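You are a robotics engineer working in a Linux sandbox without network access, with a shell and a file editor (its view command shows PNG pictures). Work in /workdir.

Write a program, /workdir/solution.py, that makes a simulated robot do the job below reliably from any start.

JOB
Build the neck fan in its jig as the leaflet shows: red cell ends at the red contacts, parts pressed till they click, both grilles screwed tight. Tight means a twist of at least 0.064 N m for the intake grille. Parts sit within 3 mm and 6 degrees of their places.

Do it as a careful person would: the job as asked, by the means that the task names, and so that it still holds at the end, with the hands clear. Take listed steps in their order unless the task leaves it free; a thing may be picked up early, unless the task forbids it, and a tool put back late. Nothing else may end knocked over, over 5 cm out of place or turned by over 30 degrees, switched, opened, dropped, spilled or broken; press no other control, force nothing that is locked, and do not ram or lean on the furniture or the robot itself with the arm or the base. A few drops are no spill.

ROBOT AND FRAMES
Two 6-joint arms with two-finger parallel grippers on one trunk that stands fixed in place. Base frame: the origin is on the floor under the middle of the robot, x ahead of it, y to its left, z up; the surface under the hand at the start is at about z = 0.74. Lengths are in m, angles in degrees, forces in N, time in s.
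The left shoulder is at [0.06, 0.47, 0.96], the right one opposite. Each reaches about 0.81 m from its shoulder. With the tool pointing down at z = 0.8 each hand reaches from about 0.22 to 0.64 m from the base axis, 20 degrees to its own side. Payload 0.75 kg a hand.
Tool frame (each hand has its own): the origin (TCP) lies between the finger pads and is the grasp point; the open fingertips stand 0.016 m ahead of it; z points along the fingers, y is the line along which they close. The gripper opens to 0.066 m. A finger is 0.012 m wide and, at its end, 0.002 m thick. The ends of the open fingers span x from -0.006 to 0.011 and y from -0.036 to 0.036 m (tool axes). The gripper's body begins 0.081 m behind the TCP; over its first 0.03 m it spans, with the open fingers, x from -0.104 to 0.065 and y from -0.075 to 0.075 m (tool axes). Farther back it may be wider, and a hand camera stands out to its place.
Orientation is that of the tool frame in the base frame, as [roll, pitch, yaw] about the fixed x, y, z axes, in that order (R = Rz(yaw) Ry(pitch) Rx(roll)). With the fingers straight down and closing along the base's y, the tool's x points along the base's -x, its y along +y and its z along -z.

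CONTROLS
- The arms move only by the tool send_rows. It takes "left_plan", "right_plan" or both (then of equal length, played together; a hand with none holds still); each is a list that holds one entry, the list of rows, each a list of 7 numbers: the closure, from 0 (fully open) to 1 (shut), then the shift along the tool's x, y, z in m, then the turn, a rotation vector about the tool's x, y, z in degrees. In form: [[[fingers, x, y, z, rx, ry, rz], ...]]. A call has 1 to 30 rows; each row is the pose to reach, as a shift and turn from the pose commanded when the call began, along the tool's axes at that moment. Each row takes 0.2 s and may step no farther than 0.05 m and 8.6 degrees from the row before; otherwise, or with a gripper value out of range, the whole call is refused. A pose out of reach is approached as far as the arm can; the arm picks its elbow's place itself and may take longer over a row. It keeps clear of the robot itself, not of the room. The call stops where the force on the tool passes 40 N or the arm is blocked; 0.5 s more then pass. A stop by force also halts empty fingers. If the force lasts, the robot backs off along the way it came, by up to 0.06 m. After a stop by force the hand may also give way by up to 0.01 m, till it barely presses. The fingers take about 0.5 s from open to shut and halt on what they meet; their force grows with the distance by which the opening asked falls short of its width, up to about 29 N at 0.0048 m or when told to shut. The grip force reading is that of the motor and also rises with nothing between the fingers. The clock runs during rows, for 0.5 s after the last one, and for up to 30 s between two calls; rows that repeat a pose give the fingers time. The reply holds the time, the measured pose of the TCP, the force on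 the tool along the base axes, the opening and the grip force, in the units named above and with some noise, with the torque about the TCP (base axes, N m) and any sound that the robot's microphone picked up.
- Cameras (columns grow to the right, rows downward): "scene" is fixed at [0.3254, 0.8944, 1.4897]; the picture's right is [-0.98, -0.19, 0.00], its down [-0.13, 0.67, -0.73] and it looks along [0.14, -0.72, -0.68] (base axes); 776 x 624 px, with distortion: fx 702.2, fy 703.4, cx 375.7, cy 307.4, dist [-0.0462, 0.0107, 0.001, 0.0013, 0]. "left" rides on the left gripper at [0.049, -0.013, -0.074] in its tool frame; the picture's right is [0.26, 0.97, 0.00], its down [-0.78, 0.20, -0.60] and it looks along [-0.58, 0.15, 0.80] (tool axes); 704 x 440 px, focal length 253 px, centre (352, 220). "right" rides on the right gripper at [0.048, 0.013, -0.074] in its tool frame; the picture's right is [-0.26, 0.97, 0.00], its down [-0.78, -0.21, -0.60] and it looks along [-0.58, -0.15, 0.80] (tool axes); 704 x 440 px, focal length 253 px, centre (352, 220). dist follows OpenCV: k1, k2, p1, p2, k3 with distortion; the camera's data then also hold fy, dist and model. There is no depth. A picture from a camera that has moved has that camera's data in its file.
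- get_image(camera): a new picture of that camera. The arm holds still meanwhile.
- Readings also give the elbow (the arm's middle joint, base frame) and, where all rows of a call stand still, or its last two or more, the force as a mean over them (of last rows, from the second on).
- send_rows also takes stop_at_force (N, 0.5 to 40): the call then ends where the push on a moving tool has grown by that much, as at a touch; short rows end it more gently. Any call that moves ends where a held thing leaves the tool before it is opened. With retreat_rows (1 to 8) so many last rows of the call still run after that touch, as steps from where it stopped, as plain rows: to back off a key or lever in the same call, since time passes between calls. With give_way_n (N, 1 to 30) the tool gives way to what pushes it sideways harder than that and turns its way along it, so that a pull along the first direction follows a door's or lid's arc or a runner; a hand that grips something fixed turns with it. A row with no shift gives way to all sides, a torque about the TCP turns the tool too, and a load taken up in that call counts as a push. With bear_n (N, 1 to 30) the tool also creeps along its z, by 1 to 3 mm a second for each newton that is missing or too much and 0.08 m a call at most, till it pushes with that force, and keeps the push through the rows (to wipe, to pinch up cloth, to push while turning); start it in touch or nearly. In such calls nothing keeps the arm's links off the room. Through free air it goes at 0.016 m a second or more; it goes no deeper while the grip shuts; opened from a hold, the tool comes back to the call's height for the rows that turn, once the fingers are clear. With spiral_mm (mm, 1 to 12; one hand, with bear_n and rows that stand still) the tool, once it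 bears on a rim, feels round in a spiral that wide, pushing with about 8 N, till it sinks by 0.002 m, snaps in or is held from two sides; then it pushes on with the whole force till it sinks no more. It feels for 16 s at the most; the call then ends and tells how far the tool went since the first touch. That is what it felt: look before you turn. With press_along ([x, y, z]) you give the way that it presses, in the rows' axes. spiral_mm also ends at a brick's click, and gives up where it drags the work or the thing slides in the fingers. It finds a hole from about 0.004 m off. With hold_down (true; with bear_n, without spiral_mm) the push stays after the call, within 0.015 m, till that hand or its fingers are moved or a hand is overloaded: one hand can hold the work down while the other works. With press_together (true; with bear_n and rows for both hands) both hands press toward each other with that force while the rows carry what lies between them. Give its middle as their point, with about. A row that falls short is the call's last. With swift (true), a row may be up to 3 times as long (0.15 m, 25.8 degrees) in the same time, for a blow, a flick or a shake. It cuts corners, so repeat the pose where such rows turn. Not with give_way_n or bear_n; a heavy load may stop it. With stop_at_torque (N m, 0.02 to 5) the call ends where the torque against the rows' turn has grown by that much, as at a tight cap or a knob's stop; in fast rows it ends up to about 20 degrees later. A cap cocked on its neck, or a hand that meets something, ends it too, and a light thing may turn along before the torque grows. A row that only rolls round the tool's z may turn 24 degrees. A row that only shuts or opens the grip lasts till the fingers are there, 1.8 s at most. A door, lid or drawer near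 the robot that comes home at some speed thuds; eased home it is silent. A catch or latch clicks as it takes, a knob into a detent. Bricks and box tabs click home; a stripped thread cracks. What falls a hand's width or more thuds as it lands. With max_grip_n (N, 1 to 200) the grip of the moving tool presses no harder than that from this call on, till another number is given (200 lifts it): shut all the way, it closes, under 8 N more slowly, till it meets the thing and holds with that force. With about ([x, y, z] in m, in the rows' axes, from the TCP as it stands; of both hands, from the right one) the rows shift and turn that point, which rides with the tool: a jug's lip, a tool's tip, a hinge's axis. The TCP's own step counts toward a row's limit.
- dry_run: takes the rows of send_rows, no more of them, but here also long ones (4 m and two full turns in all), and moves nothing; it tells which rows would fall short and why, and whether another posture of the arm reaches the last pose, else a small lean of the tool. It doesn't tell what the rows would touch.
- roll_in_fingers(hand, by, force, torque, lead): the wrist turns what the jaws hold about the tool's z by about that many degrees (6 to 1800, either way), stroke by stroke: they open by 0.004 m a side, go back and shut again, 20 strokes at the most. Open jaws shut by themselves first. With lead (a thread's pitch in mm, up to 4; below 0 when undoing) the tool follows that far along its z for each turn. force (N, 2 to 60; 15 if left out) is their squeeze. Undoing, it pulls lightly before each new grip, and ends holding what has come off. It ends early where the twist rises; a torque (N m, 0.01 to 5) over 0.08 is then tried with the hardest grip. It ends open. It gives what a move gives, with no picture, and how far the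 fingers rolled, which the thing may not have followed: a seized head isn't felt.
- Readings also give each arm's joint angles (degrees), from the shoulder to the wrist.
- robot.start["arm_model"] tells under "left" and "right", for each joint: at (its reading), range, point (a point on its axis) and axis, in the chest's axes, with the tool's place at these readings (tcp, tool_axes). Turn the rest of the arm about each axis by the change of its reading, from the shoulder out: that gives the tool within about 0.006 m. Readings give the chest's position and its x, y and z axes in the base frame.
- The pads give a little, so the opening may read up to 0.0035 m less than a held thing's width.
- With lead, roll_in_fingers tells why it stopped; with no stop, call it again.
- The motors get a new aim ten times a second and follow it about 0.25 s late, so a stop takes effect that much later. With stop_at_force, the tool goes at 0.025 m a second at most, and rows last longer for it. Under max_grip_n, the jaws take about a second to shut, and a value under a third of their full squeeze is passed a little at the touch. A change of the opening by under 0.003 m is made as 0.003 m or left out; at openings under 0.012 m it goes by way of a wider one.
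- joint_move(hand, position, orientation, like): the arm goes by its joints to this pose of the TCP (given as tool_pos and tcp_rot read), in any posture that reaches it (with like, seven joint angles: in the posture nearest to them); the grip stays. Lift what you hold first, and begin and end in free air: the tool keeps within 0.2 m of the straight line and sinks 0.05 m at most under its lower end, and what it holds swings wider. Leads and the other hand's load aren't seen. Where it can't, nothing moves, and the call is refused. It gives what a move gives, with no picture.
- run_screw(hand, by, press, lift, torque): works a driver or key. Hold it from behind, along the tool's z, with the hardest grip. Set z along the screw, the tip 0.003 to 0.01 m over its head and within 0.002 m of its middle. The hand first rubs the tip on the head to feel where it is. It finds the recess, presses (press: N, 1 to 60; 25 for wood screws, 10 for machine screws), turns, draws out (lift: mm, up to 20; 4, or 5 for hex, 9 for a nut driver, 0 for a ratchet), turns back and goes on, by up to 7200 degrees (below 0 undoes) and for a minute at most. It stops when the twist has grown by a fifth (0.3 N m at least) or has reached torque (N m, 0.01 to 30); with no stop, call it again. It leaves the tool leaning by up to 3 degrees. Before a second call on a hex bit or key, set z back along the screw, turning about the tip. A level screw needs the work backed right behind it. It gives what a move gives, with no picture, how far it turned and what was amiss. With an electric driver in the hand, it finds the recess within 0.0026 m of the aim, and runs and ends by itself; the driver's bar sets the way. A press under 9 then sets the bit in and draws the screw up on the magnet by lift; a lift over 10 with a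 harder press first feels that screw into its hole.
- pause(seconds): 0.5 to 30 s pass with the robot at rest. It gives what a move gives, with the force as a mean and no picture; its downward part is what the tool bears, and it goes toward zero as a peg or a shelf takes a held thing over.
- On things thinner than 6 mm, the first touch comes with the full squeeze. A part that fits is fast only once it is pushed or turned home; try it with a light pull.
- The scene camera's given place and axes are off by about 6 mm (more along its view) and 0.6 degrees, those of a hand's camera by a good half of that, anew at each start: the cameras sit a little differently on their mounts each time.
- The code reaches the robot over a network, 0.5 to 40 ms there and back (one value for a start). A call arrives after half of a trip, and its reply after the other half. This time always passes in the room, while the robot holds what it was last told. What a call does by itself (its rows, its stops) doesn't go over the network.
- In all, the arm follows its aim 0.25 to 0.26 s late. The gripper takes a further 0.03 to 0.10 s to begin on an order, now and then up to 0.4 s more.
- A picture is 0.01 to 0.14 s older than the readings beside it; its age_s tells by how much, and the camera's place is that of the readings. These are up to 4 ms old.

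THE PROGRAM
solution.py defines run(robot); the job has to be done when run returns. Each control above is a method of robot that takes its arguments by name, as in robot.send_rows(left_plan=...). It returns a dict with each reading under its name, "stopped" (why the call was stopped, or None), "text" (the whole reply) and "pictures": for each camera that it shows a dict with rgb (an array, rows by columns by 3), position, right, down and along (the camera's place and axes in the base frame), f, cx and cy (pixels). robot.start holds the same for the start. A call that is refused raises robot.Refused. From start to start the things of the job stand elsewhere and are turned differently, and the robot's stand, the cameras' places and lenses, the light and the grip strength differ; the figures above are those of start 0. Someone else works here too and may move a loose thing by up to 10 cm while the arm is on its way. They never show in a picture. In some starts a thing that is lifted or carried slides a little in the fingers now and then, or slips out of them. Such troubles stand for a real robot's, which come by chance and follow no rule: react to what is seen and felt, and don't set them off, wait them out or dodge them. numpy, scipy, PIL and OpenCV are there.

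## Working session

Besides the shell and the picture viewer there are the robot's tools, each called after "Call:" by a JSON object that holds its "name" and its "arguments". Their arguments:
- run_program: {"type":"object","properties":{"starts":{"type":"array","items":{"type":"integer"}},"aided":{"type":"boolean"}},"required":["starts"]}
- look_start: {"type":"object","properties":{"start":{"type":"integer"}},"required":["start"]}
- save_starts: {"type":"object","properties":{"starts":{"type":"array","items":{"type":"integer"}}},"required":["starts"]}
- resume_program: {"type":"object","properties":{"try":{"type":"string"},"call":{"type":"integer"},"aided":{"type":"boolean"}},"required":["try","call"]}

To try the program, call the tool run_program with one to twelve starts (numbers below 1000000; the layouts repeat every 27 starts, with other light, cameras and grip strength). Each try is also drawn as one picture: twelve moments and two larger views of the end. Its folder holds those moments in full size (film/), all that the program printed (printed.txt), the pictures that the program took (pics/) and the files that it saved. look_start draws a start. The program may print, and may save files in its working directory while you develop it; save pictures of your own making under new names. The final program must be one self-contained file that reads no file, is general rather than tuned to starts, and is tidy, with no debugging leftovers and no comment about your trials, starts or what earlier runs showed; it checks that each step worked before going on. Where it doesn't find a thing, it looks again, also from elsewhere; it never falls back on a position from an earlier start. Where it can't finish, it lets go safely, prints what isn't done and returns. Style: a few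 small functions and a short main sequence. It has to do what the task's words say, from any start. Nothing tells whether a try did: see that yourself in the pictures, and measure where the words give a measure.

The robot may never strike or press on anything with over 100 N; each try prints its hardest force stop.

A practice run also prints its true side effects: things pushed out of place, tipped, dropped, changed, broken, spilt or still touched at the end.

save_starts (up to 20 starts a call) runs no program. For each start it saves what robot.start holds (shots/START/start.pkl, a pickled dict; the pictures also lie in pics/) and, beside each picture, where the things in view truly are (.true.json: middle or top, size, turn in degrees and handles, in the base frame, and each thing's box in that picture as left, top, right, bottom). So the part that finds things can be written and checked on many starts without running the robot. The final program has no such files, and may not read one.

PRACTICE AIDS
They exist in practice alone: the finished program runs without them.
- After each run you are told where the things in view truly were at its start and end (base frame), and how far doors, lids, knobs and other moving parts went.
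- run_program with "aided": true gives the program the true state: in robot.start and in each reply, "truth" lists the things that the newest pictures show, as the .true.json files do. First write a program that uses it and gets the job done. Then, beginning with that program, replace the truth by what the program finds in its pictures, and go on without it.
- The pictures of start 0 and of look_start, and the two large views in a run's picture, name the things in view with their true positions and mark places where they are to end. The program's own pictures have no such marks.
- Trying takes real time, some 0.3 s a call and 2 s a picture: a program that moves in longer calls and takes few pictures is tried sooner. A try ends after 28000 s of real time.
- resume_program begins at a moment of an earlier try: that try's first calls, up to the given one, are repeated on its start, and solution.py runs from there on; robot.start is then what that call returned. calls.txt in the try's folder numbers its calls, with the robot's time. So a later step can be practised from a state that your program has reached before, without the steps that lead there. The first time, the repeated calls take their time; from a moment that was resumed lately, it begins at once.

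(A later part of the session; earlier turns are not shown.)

```bash
cd /workdir; cat src/e_bench.py src/f_survey.py
```

```text
# ---------------------------------------------------------------- the bench and the ways across it

HOVER = 65  # the height from which the hand comes down
PLAY, SLACK = 10, 7  # how much wider than a part the fingers open, to pick it up and to let it go
TOUCH = 4.5  # the force that counts as a touch
SURE = 0.36  # the score above which a find needs no closer look
LEGS = 10  # how often a part may be picked up
CLOCKWISE = turn(2, np.arange(0, -360, -10))
Leg = collections.namedtuple('Leg', 'arm source grip width target final')


class Part:
    def __init__(self, name, *place):
        self.name, self.kind, self.goal = name, KINDS[name], shift(*place)
        self.pose, self.lost, self.fitted = None, True, False

    @property
    def shape(self):
        return self.kind.shape.at(self.pose)


class Relief:
    """The heights of whatever stands on the table, grown sideways by 1, 6 and 15 mm."""

    LOW, HIGH = np.array([-550, -750]), np.array([650, 750])

    def __init__(self, shape):
        heights = from_above(shape, self.LOW, self.HIGH, 1)[0].copy()
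        self.fine, self.near, self.wide = (cv2.dilate(heights, np.ones((2 * r + 1, 2 * r + 1))) for r in (1, 6, 15))

    def gap(self, heights, points):
        """The least height of each set of points above the relief."""
        i, j = np.moveaxis(np.clip(points[..., :2] - self.LOW, 0, self.HIGH - self.LOW - 1).astype(int), -1, 0)
        return (points[..., 2] - heights[j, i]).min(-1)


def strain(arm, poses, opening, relief):
    """How awkward each of these tool poses is to come down to; infinite if out of reach or obstructed."""
    q, cost = arm.joints(poses), np.full(poses.shape[:-2], np.inf)
    ok = arm.reaches(poses) & arm.reaches(shift(z=HOVER) @ poses)
    T, (tips, body) = poses[ok], hand_points(opening)
    room, tips = relief.gap(relief.wide, apply(T, body)), apply(T, tips)
    gaze = np.degrees(np.arccos(-T[:, 2, :3] @ unit(TIP[:3, 3] - arm.mount[:3, 3])))
    stretch = np.maximum((q[ok][:, [1, 2, 4]] - [60, 55, 32]) / [4, -20, -10], 0)
    posture = (lean(T) / 25) ** 2 + (gaze / 55) ** 4 + (stretch ** 2).sum(1) + (q[ok][:, 5] / 160) ** 4
    crowding = 1.5 * (relief.gap(relief.near, tips) < 0) + np.clip(1 - room / 25, 0, 1)
    cost[ok] = np.where((relief.gap(relief.fine, tips) > 0.3) & (room > 5), posture + crowding, np.inf)
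    return cost


def cheapest(arms, kind, sources, targets, onward, relief, care):
    """For each source pose, the cost of the best leg to any target plus its onward cost; and that leg for the first."""
    costs, best = np.full(len(sources), np.inf), None
    near = np.argsort(onward)[:300]
    ends, awry = targets[near, None] @ kind.spins, np.r_[[0] * len(kind.spins), 3 + np.abs(kind.skews) / 6]
    for arm, (grip, width) in itertools.product(arms, kind.holds):
        pinch = shift(*(grip @ TIP)[:3, 3])
        starts = sources[:, None] @ np.r_[kind.spins, pinch @ turn(2, kind.skews) @ inv(pinch)]
        if not arm.reaches(starts @ grip).any():
            continue
        placing = care * strain(arm, ends @ grip, width + SLACK, relief) + onward[near, None] + 2 * (width < 6)
        if placing.min() < costs.max():
            picking = 0.5 * strain(arm, starts @ grip, width + PLAY, relief) + awry
            if picking[0].min() + placing.min() < costs[0]:
                best = Leg(arm, starts[0, picking[0].argmin()], grip, width, ends.reshape(-1, 4, 4)[placing.argmin()], len(targets) == 1)
            costs = np.minimum(costs, picking.min(1) + placing.min())
    return costs, best


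class Bench:
    def __init__(self, robot):
        self.arms = [Arm(robot, side) for side in SIGN]
        self.parts = [Part(*step) for step in STEPS]
        self.furniture, self.top = JIG, None
        self.offsets = itertools.cycle([(0, 0), (60, -90), (-50, 80), (70, 70), (-40, -80)])

    def relief(self, without=None):
        return Relief(sum([self.furniture, SHELL] + [p.shape for p in self.parts if p.pose is not None and p is not without]))

    def assembly(self):
        return sum([SHELL] + [p.shape for p in self.parts if p.fitted])

    def spots(self, kind, period, relief):
        """Poses on the table in which a part has room around it."""
        red, green, blue = np.moveaxis(self.top.rgb, -1, 0)
        bare = cv2.morphologyEx(np.uint8((green > red + 10) & (green > blue - 5)), cv2.MORPH_CLOSE, np.ones((5, 5)))
        places = np.array([shift(x, y) @ turn(2, yaw) for x in range(-175, 200, 50) for y in range(-400, 401, 50)
                           for yaw in range(0, period or 1, 45)])
        points = kind.shape.faces.reshape(-1, 3) * [1, 1, 0]
        low, high = points.min(0) - 14, points.max(0) + 14
        ground = apply(places, [(x, y, 0) for x in np.linspace(low[0], high[0], 9) for y in np.linspace(low[1], high[1], 5)])
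        u, v = np.moveaxis(self.top.project(apply(inv(self.top.pose), ground)).astype(int), -1, 0)
        return places[(relief.gap(relief.wide, ground) >= 0) & bare[v, u].all(1)]

    def avoid(self, spot):
        u, v = self.top.project(apply(inv(self.top.pose), spot[:3, 3])).astype(int)
        self.top.rgb[v - 10:v + 10, u - 10:u + 10] = 0

    def route(self, part):
        """The next leg of the part's best way: straight to its place, or by way of free spots on the table."""
        relief, toppled = self.relief(without=part), lean(part.pose) > 45
        spots = self.spots(part.kind, 360 if toppled else part.kind.period, relief)
        targets, onward, legs = part.goal[None], np.zeros(1), []
        stages = [(part.kind, part.kind.rests[-1])] * 2 + ([(RIGHTING, TOPPLED), (LYING, TOPPLED)] if toppled else [(part.kind, part.kind.rests[-1])])
        for k, (kind, rest) in enumerate(stages):
            costs, leg = cheapest(self.arms, kind, np.r_[[part.pose], spots @ rest], spots @ kind.rests[-1] if k else targets,
                                  onward, relief, 0.5 if k else 1)
            legs.append((costs[0], leg))
            onward = np.minimum(costs[1:] + 1.5, onward if k and kind is part.kind else np.inf)
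            if min(cost for cost, _ in legs) <= onward.min():
                break
        cost, leg = min(legs, key=lambda item: item[0])
        if leg is None:
            raise Trouble('no hand can take it to its place')
        self.cost = cost  #dev
        return leg

    def travel(self, arm, goal):
        """Goes to these joint angles by the most direct way that clears everything; the other arm stands aside."""
        for other in self.arms:
            if other is not arm and np.abs(other.q - PARKED).max() > 10:
                self.travel_alone(other, PARKED)
        self.travel_alone(arm, goal)

    def travel_alone(self, arm, goal):
        relief, points = self.relief(without=arm.load), np.concatenate(hand_points(arm.opening))[::2]
        if arm.load:
            points = np.r_[points, apply(inv(arm.grip), arm.load.kind.shape.faces.mean(1))]

        def room(path):
            qs = np.concatenate([np.linspace(a, b, 25) for a, b in zip([arm.q] + path, path)])
            return min(relief.gap(relief.wide, apply(arm.model(qs, arm.errors), points)).min(), 18)
        ends = np.array([arm.q, goal])
        raised = [arm.joints(shift(z=z) @ arm.model(ends, arm.errors)).clip(LOWEST, HIGHEST) for z in (30, 80)]
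        tucked = np.where([1, 0, 0, 1, 0, 1], ends, PARKED)
        for q in max(([*way, goal] for way in [[], *raised, tucked]), key=room):
            for stage in np.linspace(arm.q, q, int(np.abs(q - arm.q).max() / 60) + 2)[1:]:
                arm.swing(stage)

    def look_at(self, arm, target, distance=310, yaws=range(-60, 61, 20)):
        """A shot of a point from the handiest pose, or None if the arm cannot get it into view."""
        poses = np.array([arm.aim(np.array(target), distance, yaw, tilt) for yaw in yaws for tilt in (-15, 0, 15, 30)])
        cost = strain(arm, shift(z=-40) @ poses, 66, self.relief())
        if cost.min() < np.inf:
            self.travel(arm, arm.joints(poses[cost.argmin()]))
            return arm.photograph()


# ---------------------------------------------------------------- looking around

def sight_jig(arm, shot):
    """Looks for the jig in a shot, and corrects the arm's model by it."""
    view, jig = arm.view(*shot), JIG + SHELL
    guesses = [np.eye(4)] + [pose for _, pose in search(view, jig, 360, covered(view, None), (80, 0), 260)[:2]]
    frame, quality, covariance = max((fit(view, jig, guess, [20, 20, 10, 4, 4, 4], reaches=(20, 10, 4, 3), count=800)
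                                      for guess in guesses), key=lambda result: result[1])
    if quality > 0.72:
        if not arm.sightings:
            arm.stand = inv(level(frame)) @ arm.stand
        arm.learn(shot[1], inv(frame) @ view.pose, covariance)


def calibrate(bench, arm):
    """Finds the jig and takes it in from several sides; returns the shots."""
    shots, s = [], SIGN[arm.side]
    for x, y in ((40, 0), (40, 150), (40, -150), (-60, 0), (120, 0)):
        if not arm.sightings:
            shots.append(bench.look_at(arm, (x, y, 0), 350, [20 * s]))
            if shots[-1]:
                sight_jig(arm, shots[-1])
    for x, yaw, distance in ((70, 0, 330), (70, 70, 270), (70, -50, 270), (60, 30, 220), (100, 100, 330), (40, -20, 250)):
        if 0 < len(arm.sightings) < 5:
            shots.append(bench.look_at(arm, (x, -20 * s, 0), distance, [yaw * s]))
            if shots[-1]:
                sight_jig(arm, shots[-1])
    if len(arm.sightings) < 2:
        raise Trouble('the jig was not found')
    return [arm.view(*shot) for shot in shots if shot]


def find_furniture(bench, views):
    """The jig, the robot's trunk and the leaflet."""
    top, foot = mosaic(views), patch(oblong(60, 420, 30), 0, WHITE) + patch(oblong(110, 470, 5), -0.02, TABLE)
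    guesses = [pose for _, pose in search(top, foot, 96, top.rgb.max(2) == 0, (330, 0), 150)[:2]]
    fits = [fit(view, LEAFLET, guess, [15, 15, 0.5, 0.1, 0.1, 4], reaches=(15, 6, 3)) for view in views for guess in guesses]
    sure = [(np.trace(covariance) / quality ** 8, k) for k, (_, quality, covariance) in enumerate(fits) if quality > 0.7]
    leaflet = [fits[min(sure)[1]][0]] if sure else guesses
    return sum([JIG, prism(oblong(300, 1300, 15), 0, 95, DARK).at(bench.arms[0].stand)] + [LEAFLET.at(pose) for pose in leaflet])


def overlaps(name, pose, other_name, other_pose):
    """Whether two finds are too close to be two things."""
    a, b = (apply(T, KINDS[n].shape.faces.mean(1)[::3])[:, :2] for n, T in ((name, pose), (other_name, other_pose)))
    return any(cv2.pointPolygonTest(cv2.convexHull(np.float32(p)), q.mean(0).tolist(), True) > -3 for p, q in ((a, b), (b, a)))


def finds_in(bench, view, names, centre=None, radius=280):
    """Whatever the view shows of these kinds of part, within the arms' reach."""
    if centre is None:
        ray = view.pose[:3, :3] @ [0, -0.3, 1]
        centre = (view.pose[:3, 3] - ray * view.pose[2, 3] / ray[2])[:2]
    hidden = covered(view, bench.furniture)
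    return [find for name in names for find in detect(view, name, hidden, centre, radius)
            if find[0] > 0.05 and abs(find[2][1, 3] - bench.arms[0].stand[1, 3]) < 640]


def distinct(finds, known):
    """The best find at each place, best first, apart from the places of the known parts."""
    kept = [(1, part.name, part.pose) for part in known]
    for find in sorted(finds, key=lambda find: -find[0] - KINDS[find[1]].radius / 1000):
        if not any(overlaps(*find[1:], *other[1:]) for other in kept):
            kept.append(find)
    return kept[len(known):]


def look_closer(bench, name, pose, distance=190):
    """What the nearer arm finds of this kind around a doubtful place."""
    for arm in sorted(bench.arms, key=lambda arm: apart(pose, arm.stand @ shift(60, -470 * SIGN[arm.side]))):
        shot = bench.look_at(arm, pose[:3, 3], distance, range(-120, 121, 20))
        if shot:
            return finds_in(bench, arm.view(*shot), [name], pose[:2, 3], 120)
    return []


def survey(bench, views=()):
    """Looks over the whole table, each time from other places, and gives a pose to each part that is lost."""
    views, missing, known = list(views), [p for p in bench.parts if p.lost], [p for p in bench.parts if not p.lost]
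    names, (dx, dy) = list(dict.fromkeys(part.name for part in missing)), next(bench.offsets)
    for arm in sorted(bench.arms, key=lambda arm: -np.abs(arm.q - PARKED).max()):
        for x, y in ((-140, 110), (0, 220), (170, 230), (200, 420), (40, 420), (-120, 380)):
            shot = bench.look_at(arm, (x + dx, -(y + dy) * SIGN[arm.side], 0))
            views += [arm.view(*shot)] if shot else []
    bench.top = bench.top or mosaic(views)
    finds = [find for view in views for find in finds_in(bench, view, names)]
    for name in names:
        parts = [part for part in missing if part.name == name]
        for score, _, pose in [find for find in distinct(finds, known) if find[1] == name][:len(parts) + 5]:
            if score < SURE and sum(find[0] > SURE and find[1] == name for find in distinct(finds, known)) < len(parts):
                finds += look_closer(bench, name, pose)
        poses = [pose for score, other, pose in distinct(finds, known) if other == name and score > 0.2][:len(parts)]
        for part, pose in zip(parts, sorted(poses, key=lambda pose: -pose[1, 3])):
            part.pose, part.lost = pose, False
            log('found', name, to_twist(pose)[[0, 1, 2, 5]], [round(f[0], 2) for f in finds if f[2] is pose])


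def relocate(bench, part):
    """Looks for a part around where it last was, and then all over the table."""
    known = [other for other in bench.parts if not other.lost]
    for distance in (250, 190) if part.pose is not None else ():
        finds = distinct(look_closer(bench, part.name, part.pose, distance), known)
        log('  relocate', [(round(f[0], 2), f[2][:3, 3]) for f in finds])
        if finds and finds[0][0] > SURE:
            part.pose, part.lost = finds[0][2], False
            return
    survey(bench)
    if part.lost:
        for other in bench.parts:
            other.lost = not other.fitted
        raise Trouble('it was not found')


def get_bearings(bench):
    for arm in bench.arms:
        arm.swing(PARKED)
    views = []
    for arm in bench.arms:
        for swing in (0, 25, 50):
            if arm.find_mount():
                break
            arm.swing(PARKED + [swing, 10, -10, 0, 0, 0])
        arm.stand = bench.arms[0].stand
        views += calibrate(bench, arm)
    bench.furniture = find_furniture(bench, views)
    survey(bench, views)
```

```bash
cd /workdir; cat src/g_work.py; cat dev/build.py; cat dev/harness.py 2>/dev/null; cat dev/empty.py
```

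```text
# ---------------------------------------------------------------- picking up and setting down

def lower(arm, T, height=0, tolerance=1.0):
    """Comes down to this height above a pose, or till it touches, and returns the height reached.

    It never corrects upward, as the shoulder has wide play when it reverses.
    """
    for above in (28, 16, 10):
        if arm.miss(T)[2] > height + above + 4 and arm.pressure < TOUCH:
            arm.step(shift(z=height + above) @ T)
    trace = []  #dev
    for _ in range(30):
        *aside, above = arm.miss(shift(z=height) @ T)
        trace.append(f'{norm(aside):.1f}/{above:.1f}/{arm.pressure:.0f}')  #dev
        if arm.pressure > TOUCH or (above < 0.8 and norm(aside) < tolerance):
            break
        arm.creep(T, np.clip(0.7 * above, 0, 3) if norm(aside) < tolerance + 0.35 * above else 0)
    log('   lower', height, *trace, 'drag', arm.force[2] - arm.pressure)
    return arm.miss(T)[2]


def rise(arm, height=HOVER):
    start = arm.tool
    for above in (6, 14, height):
        arm.step(shift(z=above) @ start)


def sight_part(bench, arm, part, doubt):
    """Measures a loose part again from close by."""
    view, ground = arm.view(*arm.photograph()), shift(*part.pose[:2, 3])
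    shape, others = part.shape.at(inv(ground)), JIG + bench.assembly()
    frame, quality, _ = fit(view, shape, ground, [doubt, doubt, 1.5, 0.5, 0.5, 6 if part.kind.period else 0.1], others, (3 * doubt, 4, 3))
    log('  sight', quality, likeness(view, shape.at(frame), others), to_twist(inv(ground) @ frame))
    snap(view, [shape.at(frame)], frame[:3, 3], text=f'sight {quality:.2f}')
    if quality * likeness(view, shape.at(frame), others) < 0.25:
        part.lost = True
        raise Trouble('it is not where it was')
    part.pose = frame @ inv(ground) @ part.pose


def pick(bench, part, leg):
    arm, grip, relief = leg.arm, inv(part.pose) @ leg.source @ leg.grip, bench.relief(without=part)

    def room(opening):
        return relief.gap(relief.near, apply(part.pose @ grip, hand_points(opening)[0]))
    arm.open_to(66)
    bench.travel(arm, arm.joints(shift(z=HOVER) @ part.pose @ grip))
    sight_part(bench, arm, part, 5)
    lower(arm, part.pose @ grip, 7 + max(part.shape.faces[..., 2].max() - (part.pose @ grip @ TIP)[2, 3], -room(66)), 3)
    sight_part(bench, arm, part, 2)
    arm.open_to(leg.width + PLAY * (2 if room(leg.width + 2 * PLAY) > 0 else 1))
    if lower(arm, part.pose @ grip, 0.5) > 3.5:
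        raise Trouble('the fingers met something on the way down')
    pose = part.pose @ grip @ inv(leg.grip)
    arm.open_to(0)
    log('  closed', arm.opening, leg.width, arm.reply[arm.side + '_finger_force'])
    if not max(leg.width - 4.5, 0.5) < arm.opening < 1.15 * leg.width + 2:
        raise Trouble('the fingers did not get it')
    arm.take(part, pose)
    rise(arm)


def sight_load(arm, view, others):
    """Measures how the part sits in the fingers, where it may have slid or swivelled."""
    pinch, shape = arm.tool @ TIP, arm.load.kind.shape.at(inv(arm.pinched @ TIP))
    last = inv(TIP) @ inv(arm.grip) @ arm.pinched @ TIP
    frame, quality, _ = fit(view, shape, pinch, [1, 0.5, 0.7, 1, 2, 2], others, (8, 4, 3), start=last)
    slid, better, _ = fit(view, shape, pinch, [4, 0.7, 4, 2, 10, 10], others, (24, 12, 6, 3), start=last)
    log('  load', quality, to_twist(inv(pinch) @ frame), 'wide', better, to_twist(inv(pinch) @ slid), arm.opening)
    arm.grip = arm.pinched @ TIP @ inv(slid if better > quality + 0.1 else frame) @ arm.tool
    if better > quality + 0.1:
        arm.pinched = arm.grip


def let_go(arm):
    opening, arm.load = arm.opening + SLACK + 1, None
    arm.ease()
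    arm.open_to(opening)
    rise(arm)


def set_down(bench, arm, target):
    part = arm.load
    bench.travel(arm, arm.joints(shift(z=HOVER) @ target @ arm.grip))
    sight_load(arm, arm.view(*arm.photograph()), JIG)
    if lower(arm, target @ arm.grip, -8, 3) > 7:
        bench.avoid(target)
        raise Trouble('the spot for it is taken')
    pose = arm.tool @ inv(arm.grip)
    log('  down', to_twist(pose), arm.force)
    let_go(arm)
    part.pose = pose if lean(pose) > 45 else level(pose) @ part.kind.rests[-1]


def free_hand(bench, arm):
    """Gets a hand clear of the work; what it holds goes to a free spot on the table."""
    if arm.load:
        arm.ease()
        rise(arm)
        kind, relief = arm.load.kind, bench.relief(without=arm.load)
        spots = bench.spots(kind, 360, relief) @ kind.rests[0 if lean(arm.tool @ inv(arm.grip)) > 45 else -1]
        set_down(bench, arm, spots[strain(arm, spots @ arm.grip, arm.opening + SLACK, relief).argmin()])
    elif (arm.tool @ TIP)[2, 3] < HOVER:
        let_go(arm)


# ---------------------------------------------------------------- putting together

def sight_shell(bench, arm, view, guess=None):
    """The shell's pose as this arm sees it from here."""
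    others = JIG + arm.load.kind.shape.at(arm.tool @ inv(arm.grip)) if arm.load else JIG
    guess, spread = (np.eye(4), [2.5, 2.5, 2, 0.6, 0.6, 0.8]) if guess is None else (guess, [1.2, 1.2, 1.2, 0.4, 0.4, 0.4])
    frame, quality, covariance = fit(view, bench.assembly(), guess, spread, others, (10, 4, 3), 900)
    log('  shell', quality, to_twist(frame), np.sqrt(np.diag(covariance))[:3])
    return frame


def align(bench, arm, shell=None):
    """Measures both the held part and the shell in one picture; returns the shell's pose."""
    view = arm.view(*arm.photograph())
    sight_load(arm, view, JIG + bench.assembly())
    shell = sight_shell(bench, arm, view, shell)
    snap(view, [arm.load.kind.shape.at(arm.tool @ inv(arm.grip)), bench.assembly().at(shell)], (arm.tool @ TIP)[:3, 3], 110, 2, 'align')
    return shell


def feel_in(arm, pose):
    """Feels round for the fit for as long as that gains depth; returns the height that is left."""
    for _ in range(3):
        height = arm.miss(pose)[2]
        if height < 1.5 or arm.clicked:
            break
        arm.bear(9, spiral_mm=3)
        log('  spiral', arm.miss(pose), arm.force)
        if arm.miss(pose)[2] > height - 4:
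            break
    return arm.miss(pose)[2]


def set_in(bench, arm, target):
    """Guides the held part down into its place; returns the shell's pose."""
    fitting = FITTINGS[arm.load.name]
    bench.travel(arm, arm.joints(shift(z=HOVER) @ target @ arm.grip))
    for _ in range(3):
        shell, arm.clicked = align(bench, arm), False
        for gate in fitting.gates:
            lower(arm, shell @ target @ arm.grip, gate + 7, 3)
            shell = align(bench, arm, shell)
            lower(arm, shell @ target @ arm.grip, gate + 1.5, 0.7)
        lower(arm, shell @ target @ arm.grip, -5, 3)
        log('  touch', arm.miss(shell @ target @ arm.grip), arm.force)
        if feel_in(arm, shell @ target @ arm.grip) < fitting.give or arm.clicked:
            return shell
        arm.ease()
        rise(arm)
    raise Trouble('it does not go in')


def press(arm, limit=27):
    """Presses harder and harder, till there is a click."""
    start = arm.tool  #dev
    trace = []  #dev
    for _ in range(14):
        if not arm.clicked and arm.pressure < limit:
            arm.push(3)
            trace.append(f'{norm(arm.miss(start)[:2]):.1f}/{arm.miss(start)[2]:.1f}/{norm(arm.force[:2]):.0f}/{arm.pressure:.0f}')  #dev
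    log('  press', *trace, arm.clicked)
    return arm.clicked


def press_home(bench, part):
    """Presses a part that lies in its place with the fingertips."""
    x, z, opening = FITTINGS[part.name].top
    poses = part.goal @ np.array([hold(x, 0, z + 1, yaw, tilt) for yaw in range(0, 360, 15) for tilt in TILTS])
    costs = np.array([strain(arm, poses, opening, bench.relief(without=part)) for arm in bench.arms])
    if costs.min() == np.inf:
        return False
    side, best = np.unravel_index(costs.argmin(), costs.shape)
    arm, pose = bench.arms[side], poses[best]
    bench.travel(arm, arm.joints(shift(z=HOVER) @ pose))
    shell, arm.clicked = sight_shell(bench, arm, arm.view(*arm.photograph())), False
    arm.open_to(opening)
    lower(arm, shell @ pose, 8)
    if lower(arm, shell @ pose, -6, 2) < 7:
        press(arm, 30)
    arm.ease()
    rise(arm)
    return arm.clicked


def snap_in(bench, part, arm, pose):
    """Presses the held part till it clicks, with the fingertips if it slides in the grip."""
    if not press(arm):
        arm.ease()
        arm.bear(9, spiral_mm=3)
        log('  spiral', arm.miss(pose), arm.force)
        press(arm)
    let_go(arm)
    part.pose = part.goal
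    if not arm.clicked and not press_home(bench, part):
        raise Trouble('it does not click')


def lay_on(bench, part, arm):
    """Presses the pad down on its pegs, and checks that it stays there."""
    press(arm, 15)
    let_go(arm)
    part.pose = part.goal
    view = arm.view(*arm.photograph())
    shell = sight_shell(bench, arm, view)
    frame, quality, _ = fit(view, part.kind.shape, shell @ part.goal, [3, 3, 3, 2, 2, 3], bench.assembly().at(shell), (12, 4, 3))
    log('  lies', quality, to_twist(inv(shell @ part.goal) @ frame))
    if quality < 0.4 or np.abs(to_twist(inv(shell @ part.goal) @ frame)).max() > 4:
        raise Trouble('it does not lie on its pegs')


def free_turn(arm, poses, relief):
    """How far each of these tool poses, 10 degrees apart clockwise, can be turned on."""
    cost = strain(arm, poses, 66, relief)
    free = np.tile(cost < max(6, cost.min() + 4), 2)
    return np.array([10 * (np.cumprod(free[k:k + 18]).sum() - 1) for k in range(36)])


def best_stroke(bench, part, relief):
    """The arm, the tool's pose and the angle for the handiest stroke round the grille."""
    strokes = []
    for arm, (grip, _) in itertools.product(bench.arms, part.kind.holds):
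        poses = part.goal @ CLOCKWISE @ grip
        angles = free_turn(arm, poses, relief)
        merit = angles - 2 * lean(poses) - 3 * np.minimum(strain(arm, poses, 66, relief), 12)
        strokes.append((merit.max(), arm, poses[merit.argmax()], angles[merit.argmax()]))
    return max(strokes, key=lambda stroke: stroke[0])[1:]


def twist_tight(arm, axis, angle):
    """One stroke; whether the thread came to its stop and bore a firm twist."""
    start = arm.tool  #dev
    arm.wind(axis, max(angle, 5), stop_at_torque=0.1)
    log('  stroke', angle, 'did', to_twist(arm.tool @ inv(start))[5], arm.q, (arm.tool @ TIP)[:3, 3], arm.opening, arm.force, arm.moment, (arm.reply['stopped'] or '')[:50])
    for _ in range(5 if arm.reply['stopped'] else 0):
        arm.wind(axis, 2.5)
        log('     twist', arm.moment, to_twist(arm.tool @ inv(start))[5], arm.opening)
        if arm.moment[2] > 0.3:
            return True
    return False


def screw(bench, part, arm, shell):
    """Turns the held grille down its thread, stroke by stroke, till it is tight."""
    relief, axis = bench.relief(without=part), part.goal[:3, 3]
    angle = free_turn(arm, shift(*axis) @ CLOCKWISE @ shift(*-axis) @ arm.tool, relief)[0]
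    turner, start, stroke = best_stroke(bench, part, relief)
    arm.load, part.pose = None, part.goal
    for _ in range(1800 // max(stroke, 40)):
        tight = twist_tight(arm, apply(shell, axis), angle)
        arm.open_to(66)
        rise(arm, 25)
        if tight:
            return
        arm, angle = turner, stroke
        arm.open_to(66)
        bench.travel(arm, arm.joints(shift(z=35) @ start))
        shell = sight_shell(bench, arm, arm.view(*arm.photograph()))
        lower(arm, shell @ start, 1.5)
        arm.open_to(0)
        log('  regrip', (arm.tool @ TIP)[:3, 3], arm.opening)
    raise Trouble('it does not get tight')


def mount(bench, part, leg):
    shell = set_in(bench, leg.arm, leg.target)
    if part.name == 'grille':
        screw(bench, part, leg.arm, shell)
    elif part.name == 'pad':
        lay_on(bench, part, leg.arm)
    else:
        snap_in(bench, part, leg.arm, shell @ leg.target @ leg.arm.grip)
    part.fitted = True


# ---------------------------------------------------------------- the job

def advance(bench, part):
    """Takes a part one leg farther: to a handier spot, or into its place."""
    for arm in bench.arms:
        free_hand(bench, arm)
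    if part.lost:
        relocate(bench, part)
    leg = bench.route(part)
    log('==', part.name, leg.arm.side, 'FINAL' if leg.final else 'to', leg.target[:2, 3], 'from', part.pose[:3, 3], 'lean', lean(leg.source @ leg.grip), lean(leg.target @ leg.grip), 'width', leg.width, 't', leg.arm.reply['t'])
    pick(bench, part, leg)
    if leg.final:
        mount(bench, part, leg)
    else:
        set_down(bench, leg.arm, leg.target)


def install(bench, part):
    for _ in range(LEGS):
        checkpoint(bench, f'{bench.parts.index(part):02d}')
        try:
            advance(bench, part)
        except Trouble as trouble:
            print(f'{part.name}: {trouble}')
        if part.fitted:
            return
    raise Trouble(f'the {part.name} could not be fitted')


def withdraw(bench):
    for arm in bench.arms:
        try:
            free_hand(bench, arm)
        except Trouble:
            let_go(arm)
        bench.travel_alone(arm, PARKED)


def run(robot):
    bench = Bench(robot)
    try:
        get_bearings(bench)
        for part in bench.parts:
            install(bench, part)
    except Trouble as trouble:
        print(f'Stopped: {trouble}.')
    withdraw(bench)
    undone = [part.name for part in bench.parts if not part.fitted]
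    print('Not done: ' + ', '.join(undone) if undone else 'The neck fan is built.')
"""build.py experiment.py [checkpoint]"""
import sys,glob,base64
s=''.join(open(f).read() for f in sorted(glob.glob('/workdir/src/[a-y]_*.py')))
s+=open('/workdir/dev/harness.py').read()
if len(sys.argv)>2:
    f=sorted(glob.glob(sys.argv[2]))[-1]; n=int(f[:-4].split('_')[-1]); print(f,n)
    s+=f'\nBLOB={base64.b64encode(open(f,"rb").read())!r}\nCALL={n}\n'
else: s+='\nBLOB=None\nCALL=0\n'
s+=open(sys.argv[1]).read()
compile(s,'solution.py','exec'); open('/workdir/solution.py','w').write(s)


# ================= development harness
import pickle as _pk, base64 as _b64, zlib as _zl, time as _tm, io as _io
np.set_printoptions(precision=2, suppress=True, linewidth=170)
class Proxy:
    def __init__(s, r, n=0): s.r, s.n, s.start, s.Refused = r, n, r.start, r.Refused
    def __getattr__(s, k):
        f = getattr(s.r, k)
        def g(**kw):
            out = f(**kw); s.n += 1; s.last = out
            for l in out.get('text', '').split('\n'):
                if 'heard' in l and k != 'get_image': print('    [', s.n, l, ']')
            return out
        return g
class _P(_pk.Pickler):
    def persistent_id(s, o):
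        if isinstance(o, Proxy): return 'robot'
        if isinstance(o, Kind): return 'K' + [n for n in KINDS if KINDS[n] is o][0]
        if isinstance(o, itertools.cycle): return 'cycle'
        if isinstance(o, type) and o.__name__ in ('Bench', 'Arm', 'Part', 'Shape', 'View'): return 'C' + o.__name__
def checkpoint(bench, tag):
    r = bench.arms[0].robot
    for a in bench.arms: a.reply = {k: v for k, v in a.reply.items() if k not in ('pictures', 'arm_model')}
    f = _io.BytesIO(); _P(f).dump(bench)
    open(f'ck_{tag}_{r.n}.pkl', 'wb').write(_zl.compress(f.getvalue())); print('CK', tag, r.n)
def restore(robot, blob):
    class U(_pk.Unpickler):
        def persistent_load(s, i): return robot if i == 'robot' else itertools.cycle([(60, -90), (-50, 80), (70, 70), (-40, -80)]) if i == 'cycle' else KINDS[i[1:]] if i[0] == 'K' else globals()[i[1:]]
    b = U(_io.BytesIO(_zl.decompress(_b64.b64decode(blob)))).load()
    for a in b.arms: a.read(robot.start)
    for p, st in zip(b.parts, STEPS):
        if not p.fitted: p.goal = shift(*st[1:])
    return b
_shots = []
def snap(view, shapes, at, r=70, z=3, text=''):
    c = view.project(apply(inv(view.pose), np.array(at, float)))
    M = np.float32([[z, 0, z * (r - c[0])], [0, z, z * (r - c[1])]])
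    img = cv2.warpAffine(np.clip(view.rgb, 0, 255).astype(np.uint8), M, (2 * r * z, 2 * r * z), flags=cv2.INTER_CUBIC)
    for k, S in enumerate(shapes):
        oth = sum([view.hand] + [O.at(inv(view.pose)) for O in shapes if O is not S])
        for p in visible_edges(view, S, inv(view.pose), oth, 1200)[1]: cv2.circle(img, tuple(np.int32(np.round(M @ [*p, 1]))), 0, [(255, 0, 255), (255, 255, 0), (0, 255, 255)][k], -1)
    cv2.putText(img, f'{len(_shots)} {text}', (3, 14), 0, .5, (255, 255, 255)); _shots.append(1)
    cv2.imwrite(f'snap_{len(_shots) - 1:03d}.png', img[:, :, ::-1])
def log(*a): print(*[round(float(x), 2) if isinstance(x, (float, np.floating)) else x for x in a])
def begin(robot):
    robot = Proxy(robot, CALL)
    if BLOB: return restore(robot, BLOB)
    bench = Bench(robot); get_bearings(bench); checkpoint(bench, 'survey'); return bench
def said(arm):
    return ' | '.join(l for l in arm.reply['text'].split('\n') if not l.startswith(('left_', 'right_', 'chest', 'left joints', 'right joints')))
_run=run
def run(robot):
    robot = Proxy(robot, CALL); t0 = _tm.time(); c0 = _tm.process_time()
    if not BLOB: _run(robot)
    else:
        bench = restore(robot, BLOB)
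        try:
            for part in bench.parts[:STOP]:
                if not part.fitted: install(bench, part)
        except Trouble as trouble: print('Stopped', trouble)
        withdraw(bench); print('undone', [p.name for p in bench.parts if not p.fitted])
    print('wall %.0f cpu %.0f' % (_tm.time() - t0, _tm.process_time() - c0))
STOP = 14
```

Call:
{"name": "run_program", "arguments": {"starts": [29]}}

```text
start 29: the program ran to its end; ended at 1049 s after 672 calls; force stops 0; side effects: neck cell1 is still touched; picture: runs/038_start29/film.png
truly, at the start (base frame, m): blower motor middle [0.502, -0.107, 0.745], turned 146.0 degrees; white impeller middle [0.324, -0.132, 0.749], turned 173.0 degrees; purple cell middle [0.31, 0.344, 0.754], turned -92.0 degrees; charge board middle [0.361, 0.248, 0.748], turned -135.0 degrees; socket cover middle [0.505, 0.26, 0.749], turned -90.0 degrees; intake grille middle [0.488, -0.166, 0.745], turned -92.0 degrees; blower motor middle [0.302, -0.211, 0.745], turned -140.0 degrees; white impeller middle [0.411, -0.204, 0.749], turned 155.0 degrees; purple cell middle [0.308, 0.3, 0.754], turned -92.0 degrees; switch board middle [0.252, -0.275, 0.746], turned -100.0 degrees; button cover middle [0.454, 0.423, 0.749], turned -118.0 degrees; intake grille middle [0.337, -0.318, 0.745], turned -15.0 degrees; orange button middle [0.281, -0.018, 0.745], turned 13.0 degrees; neck pad middle [0.577, -0.243, 0.747], turned -102.0 degrees; neck fan shell middle [0.454, 0.07, 0.765], turned -90.0 degrees; cell cradle middle [0.309, 0.323, 0.744], turned -92.0 degrees
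truly, at the end (base frame, m): white impeller middle [0.37, 0.137, 0.762], turned 133.0 degrees; purple cell middle [0.331, 0.419, 0.962], turned 92.0 degrees; socket cover middle [0.505, 0.26, 0.749], turned -90.0 degrees; intake grille middle [0.488, -0.166, 0.745], turned -92.0 degrees; white impeller middle [0.37, 0.005, 0.762], turned 110.0 degrees; purple cell middle [0.246, 0.166, 0.749], turned -179.0 degrees; switch board middle [0.252, -0.275, 0.746], turned -100.0 degrees; button cover middle [0.454, 0.423, 0.749], turned -118.0 degrees; intake grille middle [0.337, -0.318, 0.745], turned -15.0 degrees; orange button middle [0.281, -0.018, 0.745], turned 13.0 degrees; neck pad middle [0.577, -0.243, 0.747], turned -102.0 degrees; neck fan shell middle [0.454, 0.071, 0.765], turned -90.0 degrees
lower 13.5 1.2/4.4/-1 1.9/3.8/-1 1.2/2.2/1 1.3/2.1/3 0.6/2.1/4 0.8/2.0/6 drag 1.7
   lower -5 0.8/20.5/6 drag 1.7
  touch [ 0.4  -0.68 15.51] [-3.1  1.1  7.9]
  spiral [-0.52 -4.26 11.01] [ 1.4 -5.4  7.9]
  spiral [-4.57 -4.09  8.98] [ 1.1 -0.8  3. ]
cell: it does not go in
CK 04 565
  load 0.69 [-0.37 -0.19 -1.16 -0.14  3.94  1.27] wide 0.69 [-0.23 -0.22 -1.45 -0.36  4.25  1.23] 16.9
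   lower -8 4.7/16.2/7 drag 2.05
cell: the spot for it is taken
CK 04 574
  load 0.68 [-0.35 -0.18 -1.44 -0.11  2.68  1.29] wide 0.68 [-0.17 -0.24 -1.77 -0.14  2.99  1.22] 16.9
   lower -8 1.0/15.2/11 drag 2.4
cell: the spot for it is taken
CK 04 584
  load 0.67 [-0.34 -0.15 -1.5  -0.09  2.58  1.19] wide 0.68 [-0.17 -0.18 -1.85 -0.14  2.86  1.07] 16.9
   lower -8 0.3/14.1/13 drag 1.25
  down [-124.75  100.08   15.18   -0.07   -0.37  -90.19] [-2.3  4.1 14.4]
== cell left FINAL [67.9 66. ] from [-124.75  100.08    9.1 ] lean 12.0 0.0 width 18.2 t 941.8
  sight 0.8 0.91 [ 0.73 -1.25  0.67  0.09 -0.01  0.88]
   lower 20.06 3.0/10.7/0 0.6/6.6/1 0.3/4.4/0 0.7/1.8/0 0.4/0.1/-0 drag 1.6
  sight 0.79 0.91 [-0.02 -0.04 -0.18 -0.06  0.01  0.01]
   lower 0.5 3.2/12.8/4 3.1/12.4/7 drag 1.9
cell: the fingers met something on the way down
CK 04 612
== cell left FINAL [67.9 66. ] from [-124.04   98.78    9.6 ] lean 12.0 0.0 width 18.2 t 968.8
  sight 0.8 0.93 [ 0.3   0.11 -0.15  0.07 -0.01 -0.06]
   lower 20.07 0.8/10.2/-1 1.2/6.1/-0 1.7/2.4/0 0.7/1.9/1 0.4/0.2/0 drag 1.4
  sight 0.79 0.9 [-0.17 -0.25  0.25  0.01  0.    0.09]
   lower 0.5 0.7/12.7/6 drag 1.4
cell: the fingers met something on the way down
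CK 04 630
== cell left FINAL [67.9 66. ] from [-123.91   98.62    9.7 ] lean 12.0 0.0 width 18.2 t 994.8
  sight 0.79 0.92 [ 0.1   0.07 -0.32  0.07  0.   -0.1 ]
   lower 20.12 0.6/9.3/-1 0.8/7.5/1 0.9/4.5/-2 1.9/0.8/0 0.9/0.0/-1 drag 1.7
  sight 0.78 0.89 [-0.25  0.12  0.31 -0.11 -0.   -0.  ]
   lower 0.5 1.6/13.5/8 drag 1.7
cell: the fingers met something on the way down
CK 04 648
== cell left FINAL [67.9 66. ] from [-124.06   98.82    9.69] lean 12.0 0.0 width 18.2 t 1020.9
  sight 0.8 0.92 [-0.04  0.06 -0.21  0.09  0.   -0.01]
   lower 20.11 0.8/10.5/-0 0.6/7.8/0 0.8/4.6/0 2.2/0.7/-0 drag 1.5
  sight 0.77 0.9 [ 0.14 -0.02  0.17 -0.08  0.02  0.12]
   lower 0.5 3.0/12.9/10 drag 1.5
cell: the fingers met something on the way down
Stopped: the cell could not be fitted.
Not done: cell, cell, switch board, charge board, socket cover, button cover, grille, grille, pad, button
wall 1240 cpu 197
```

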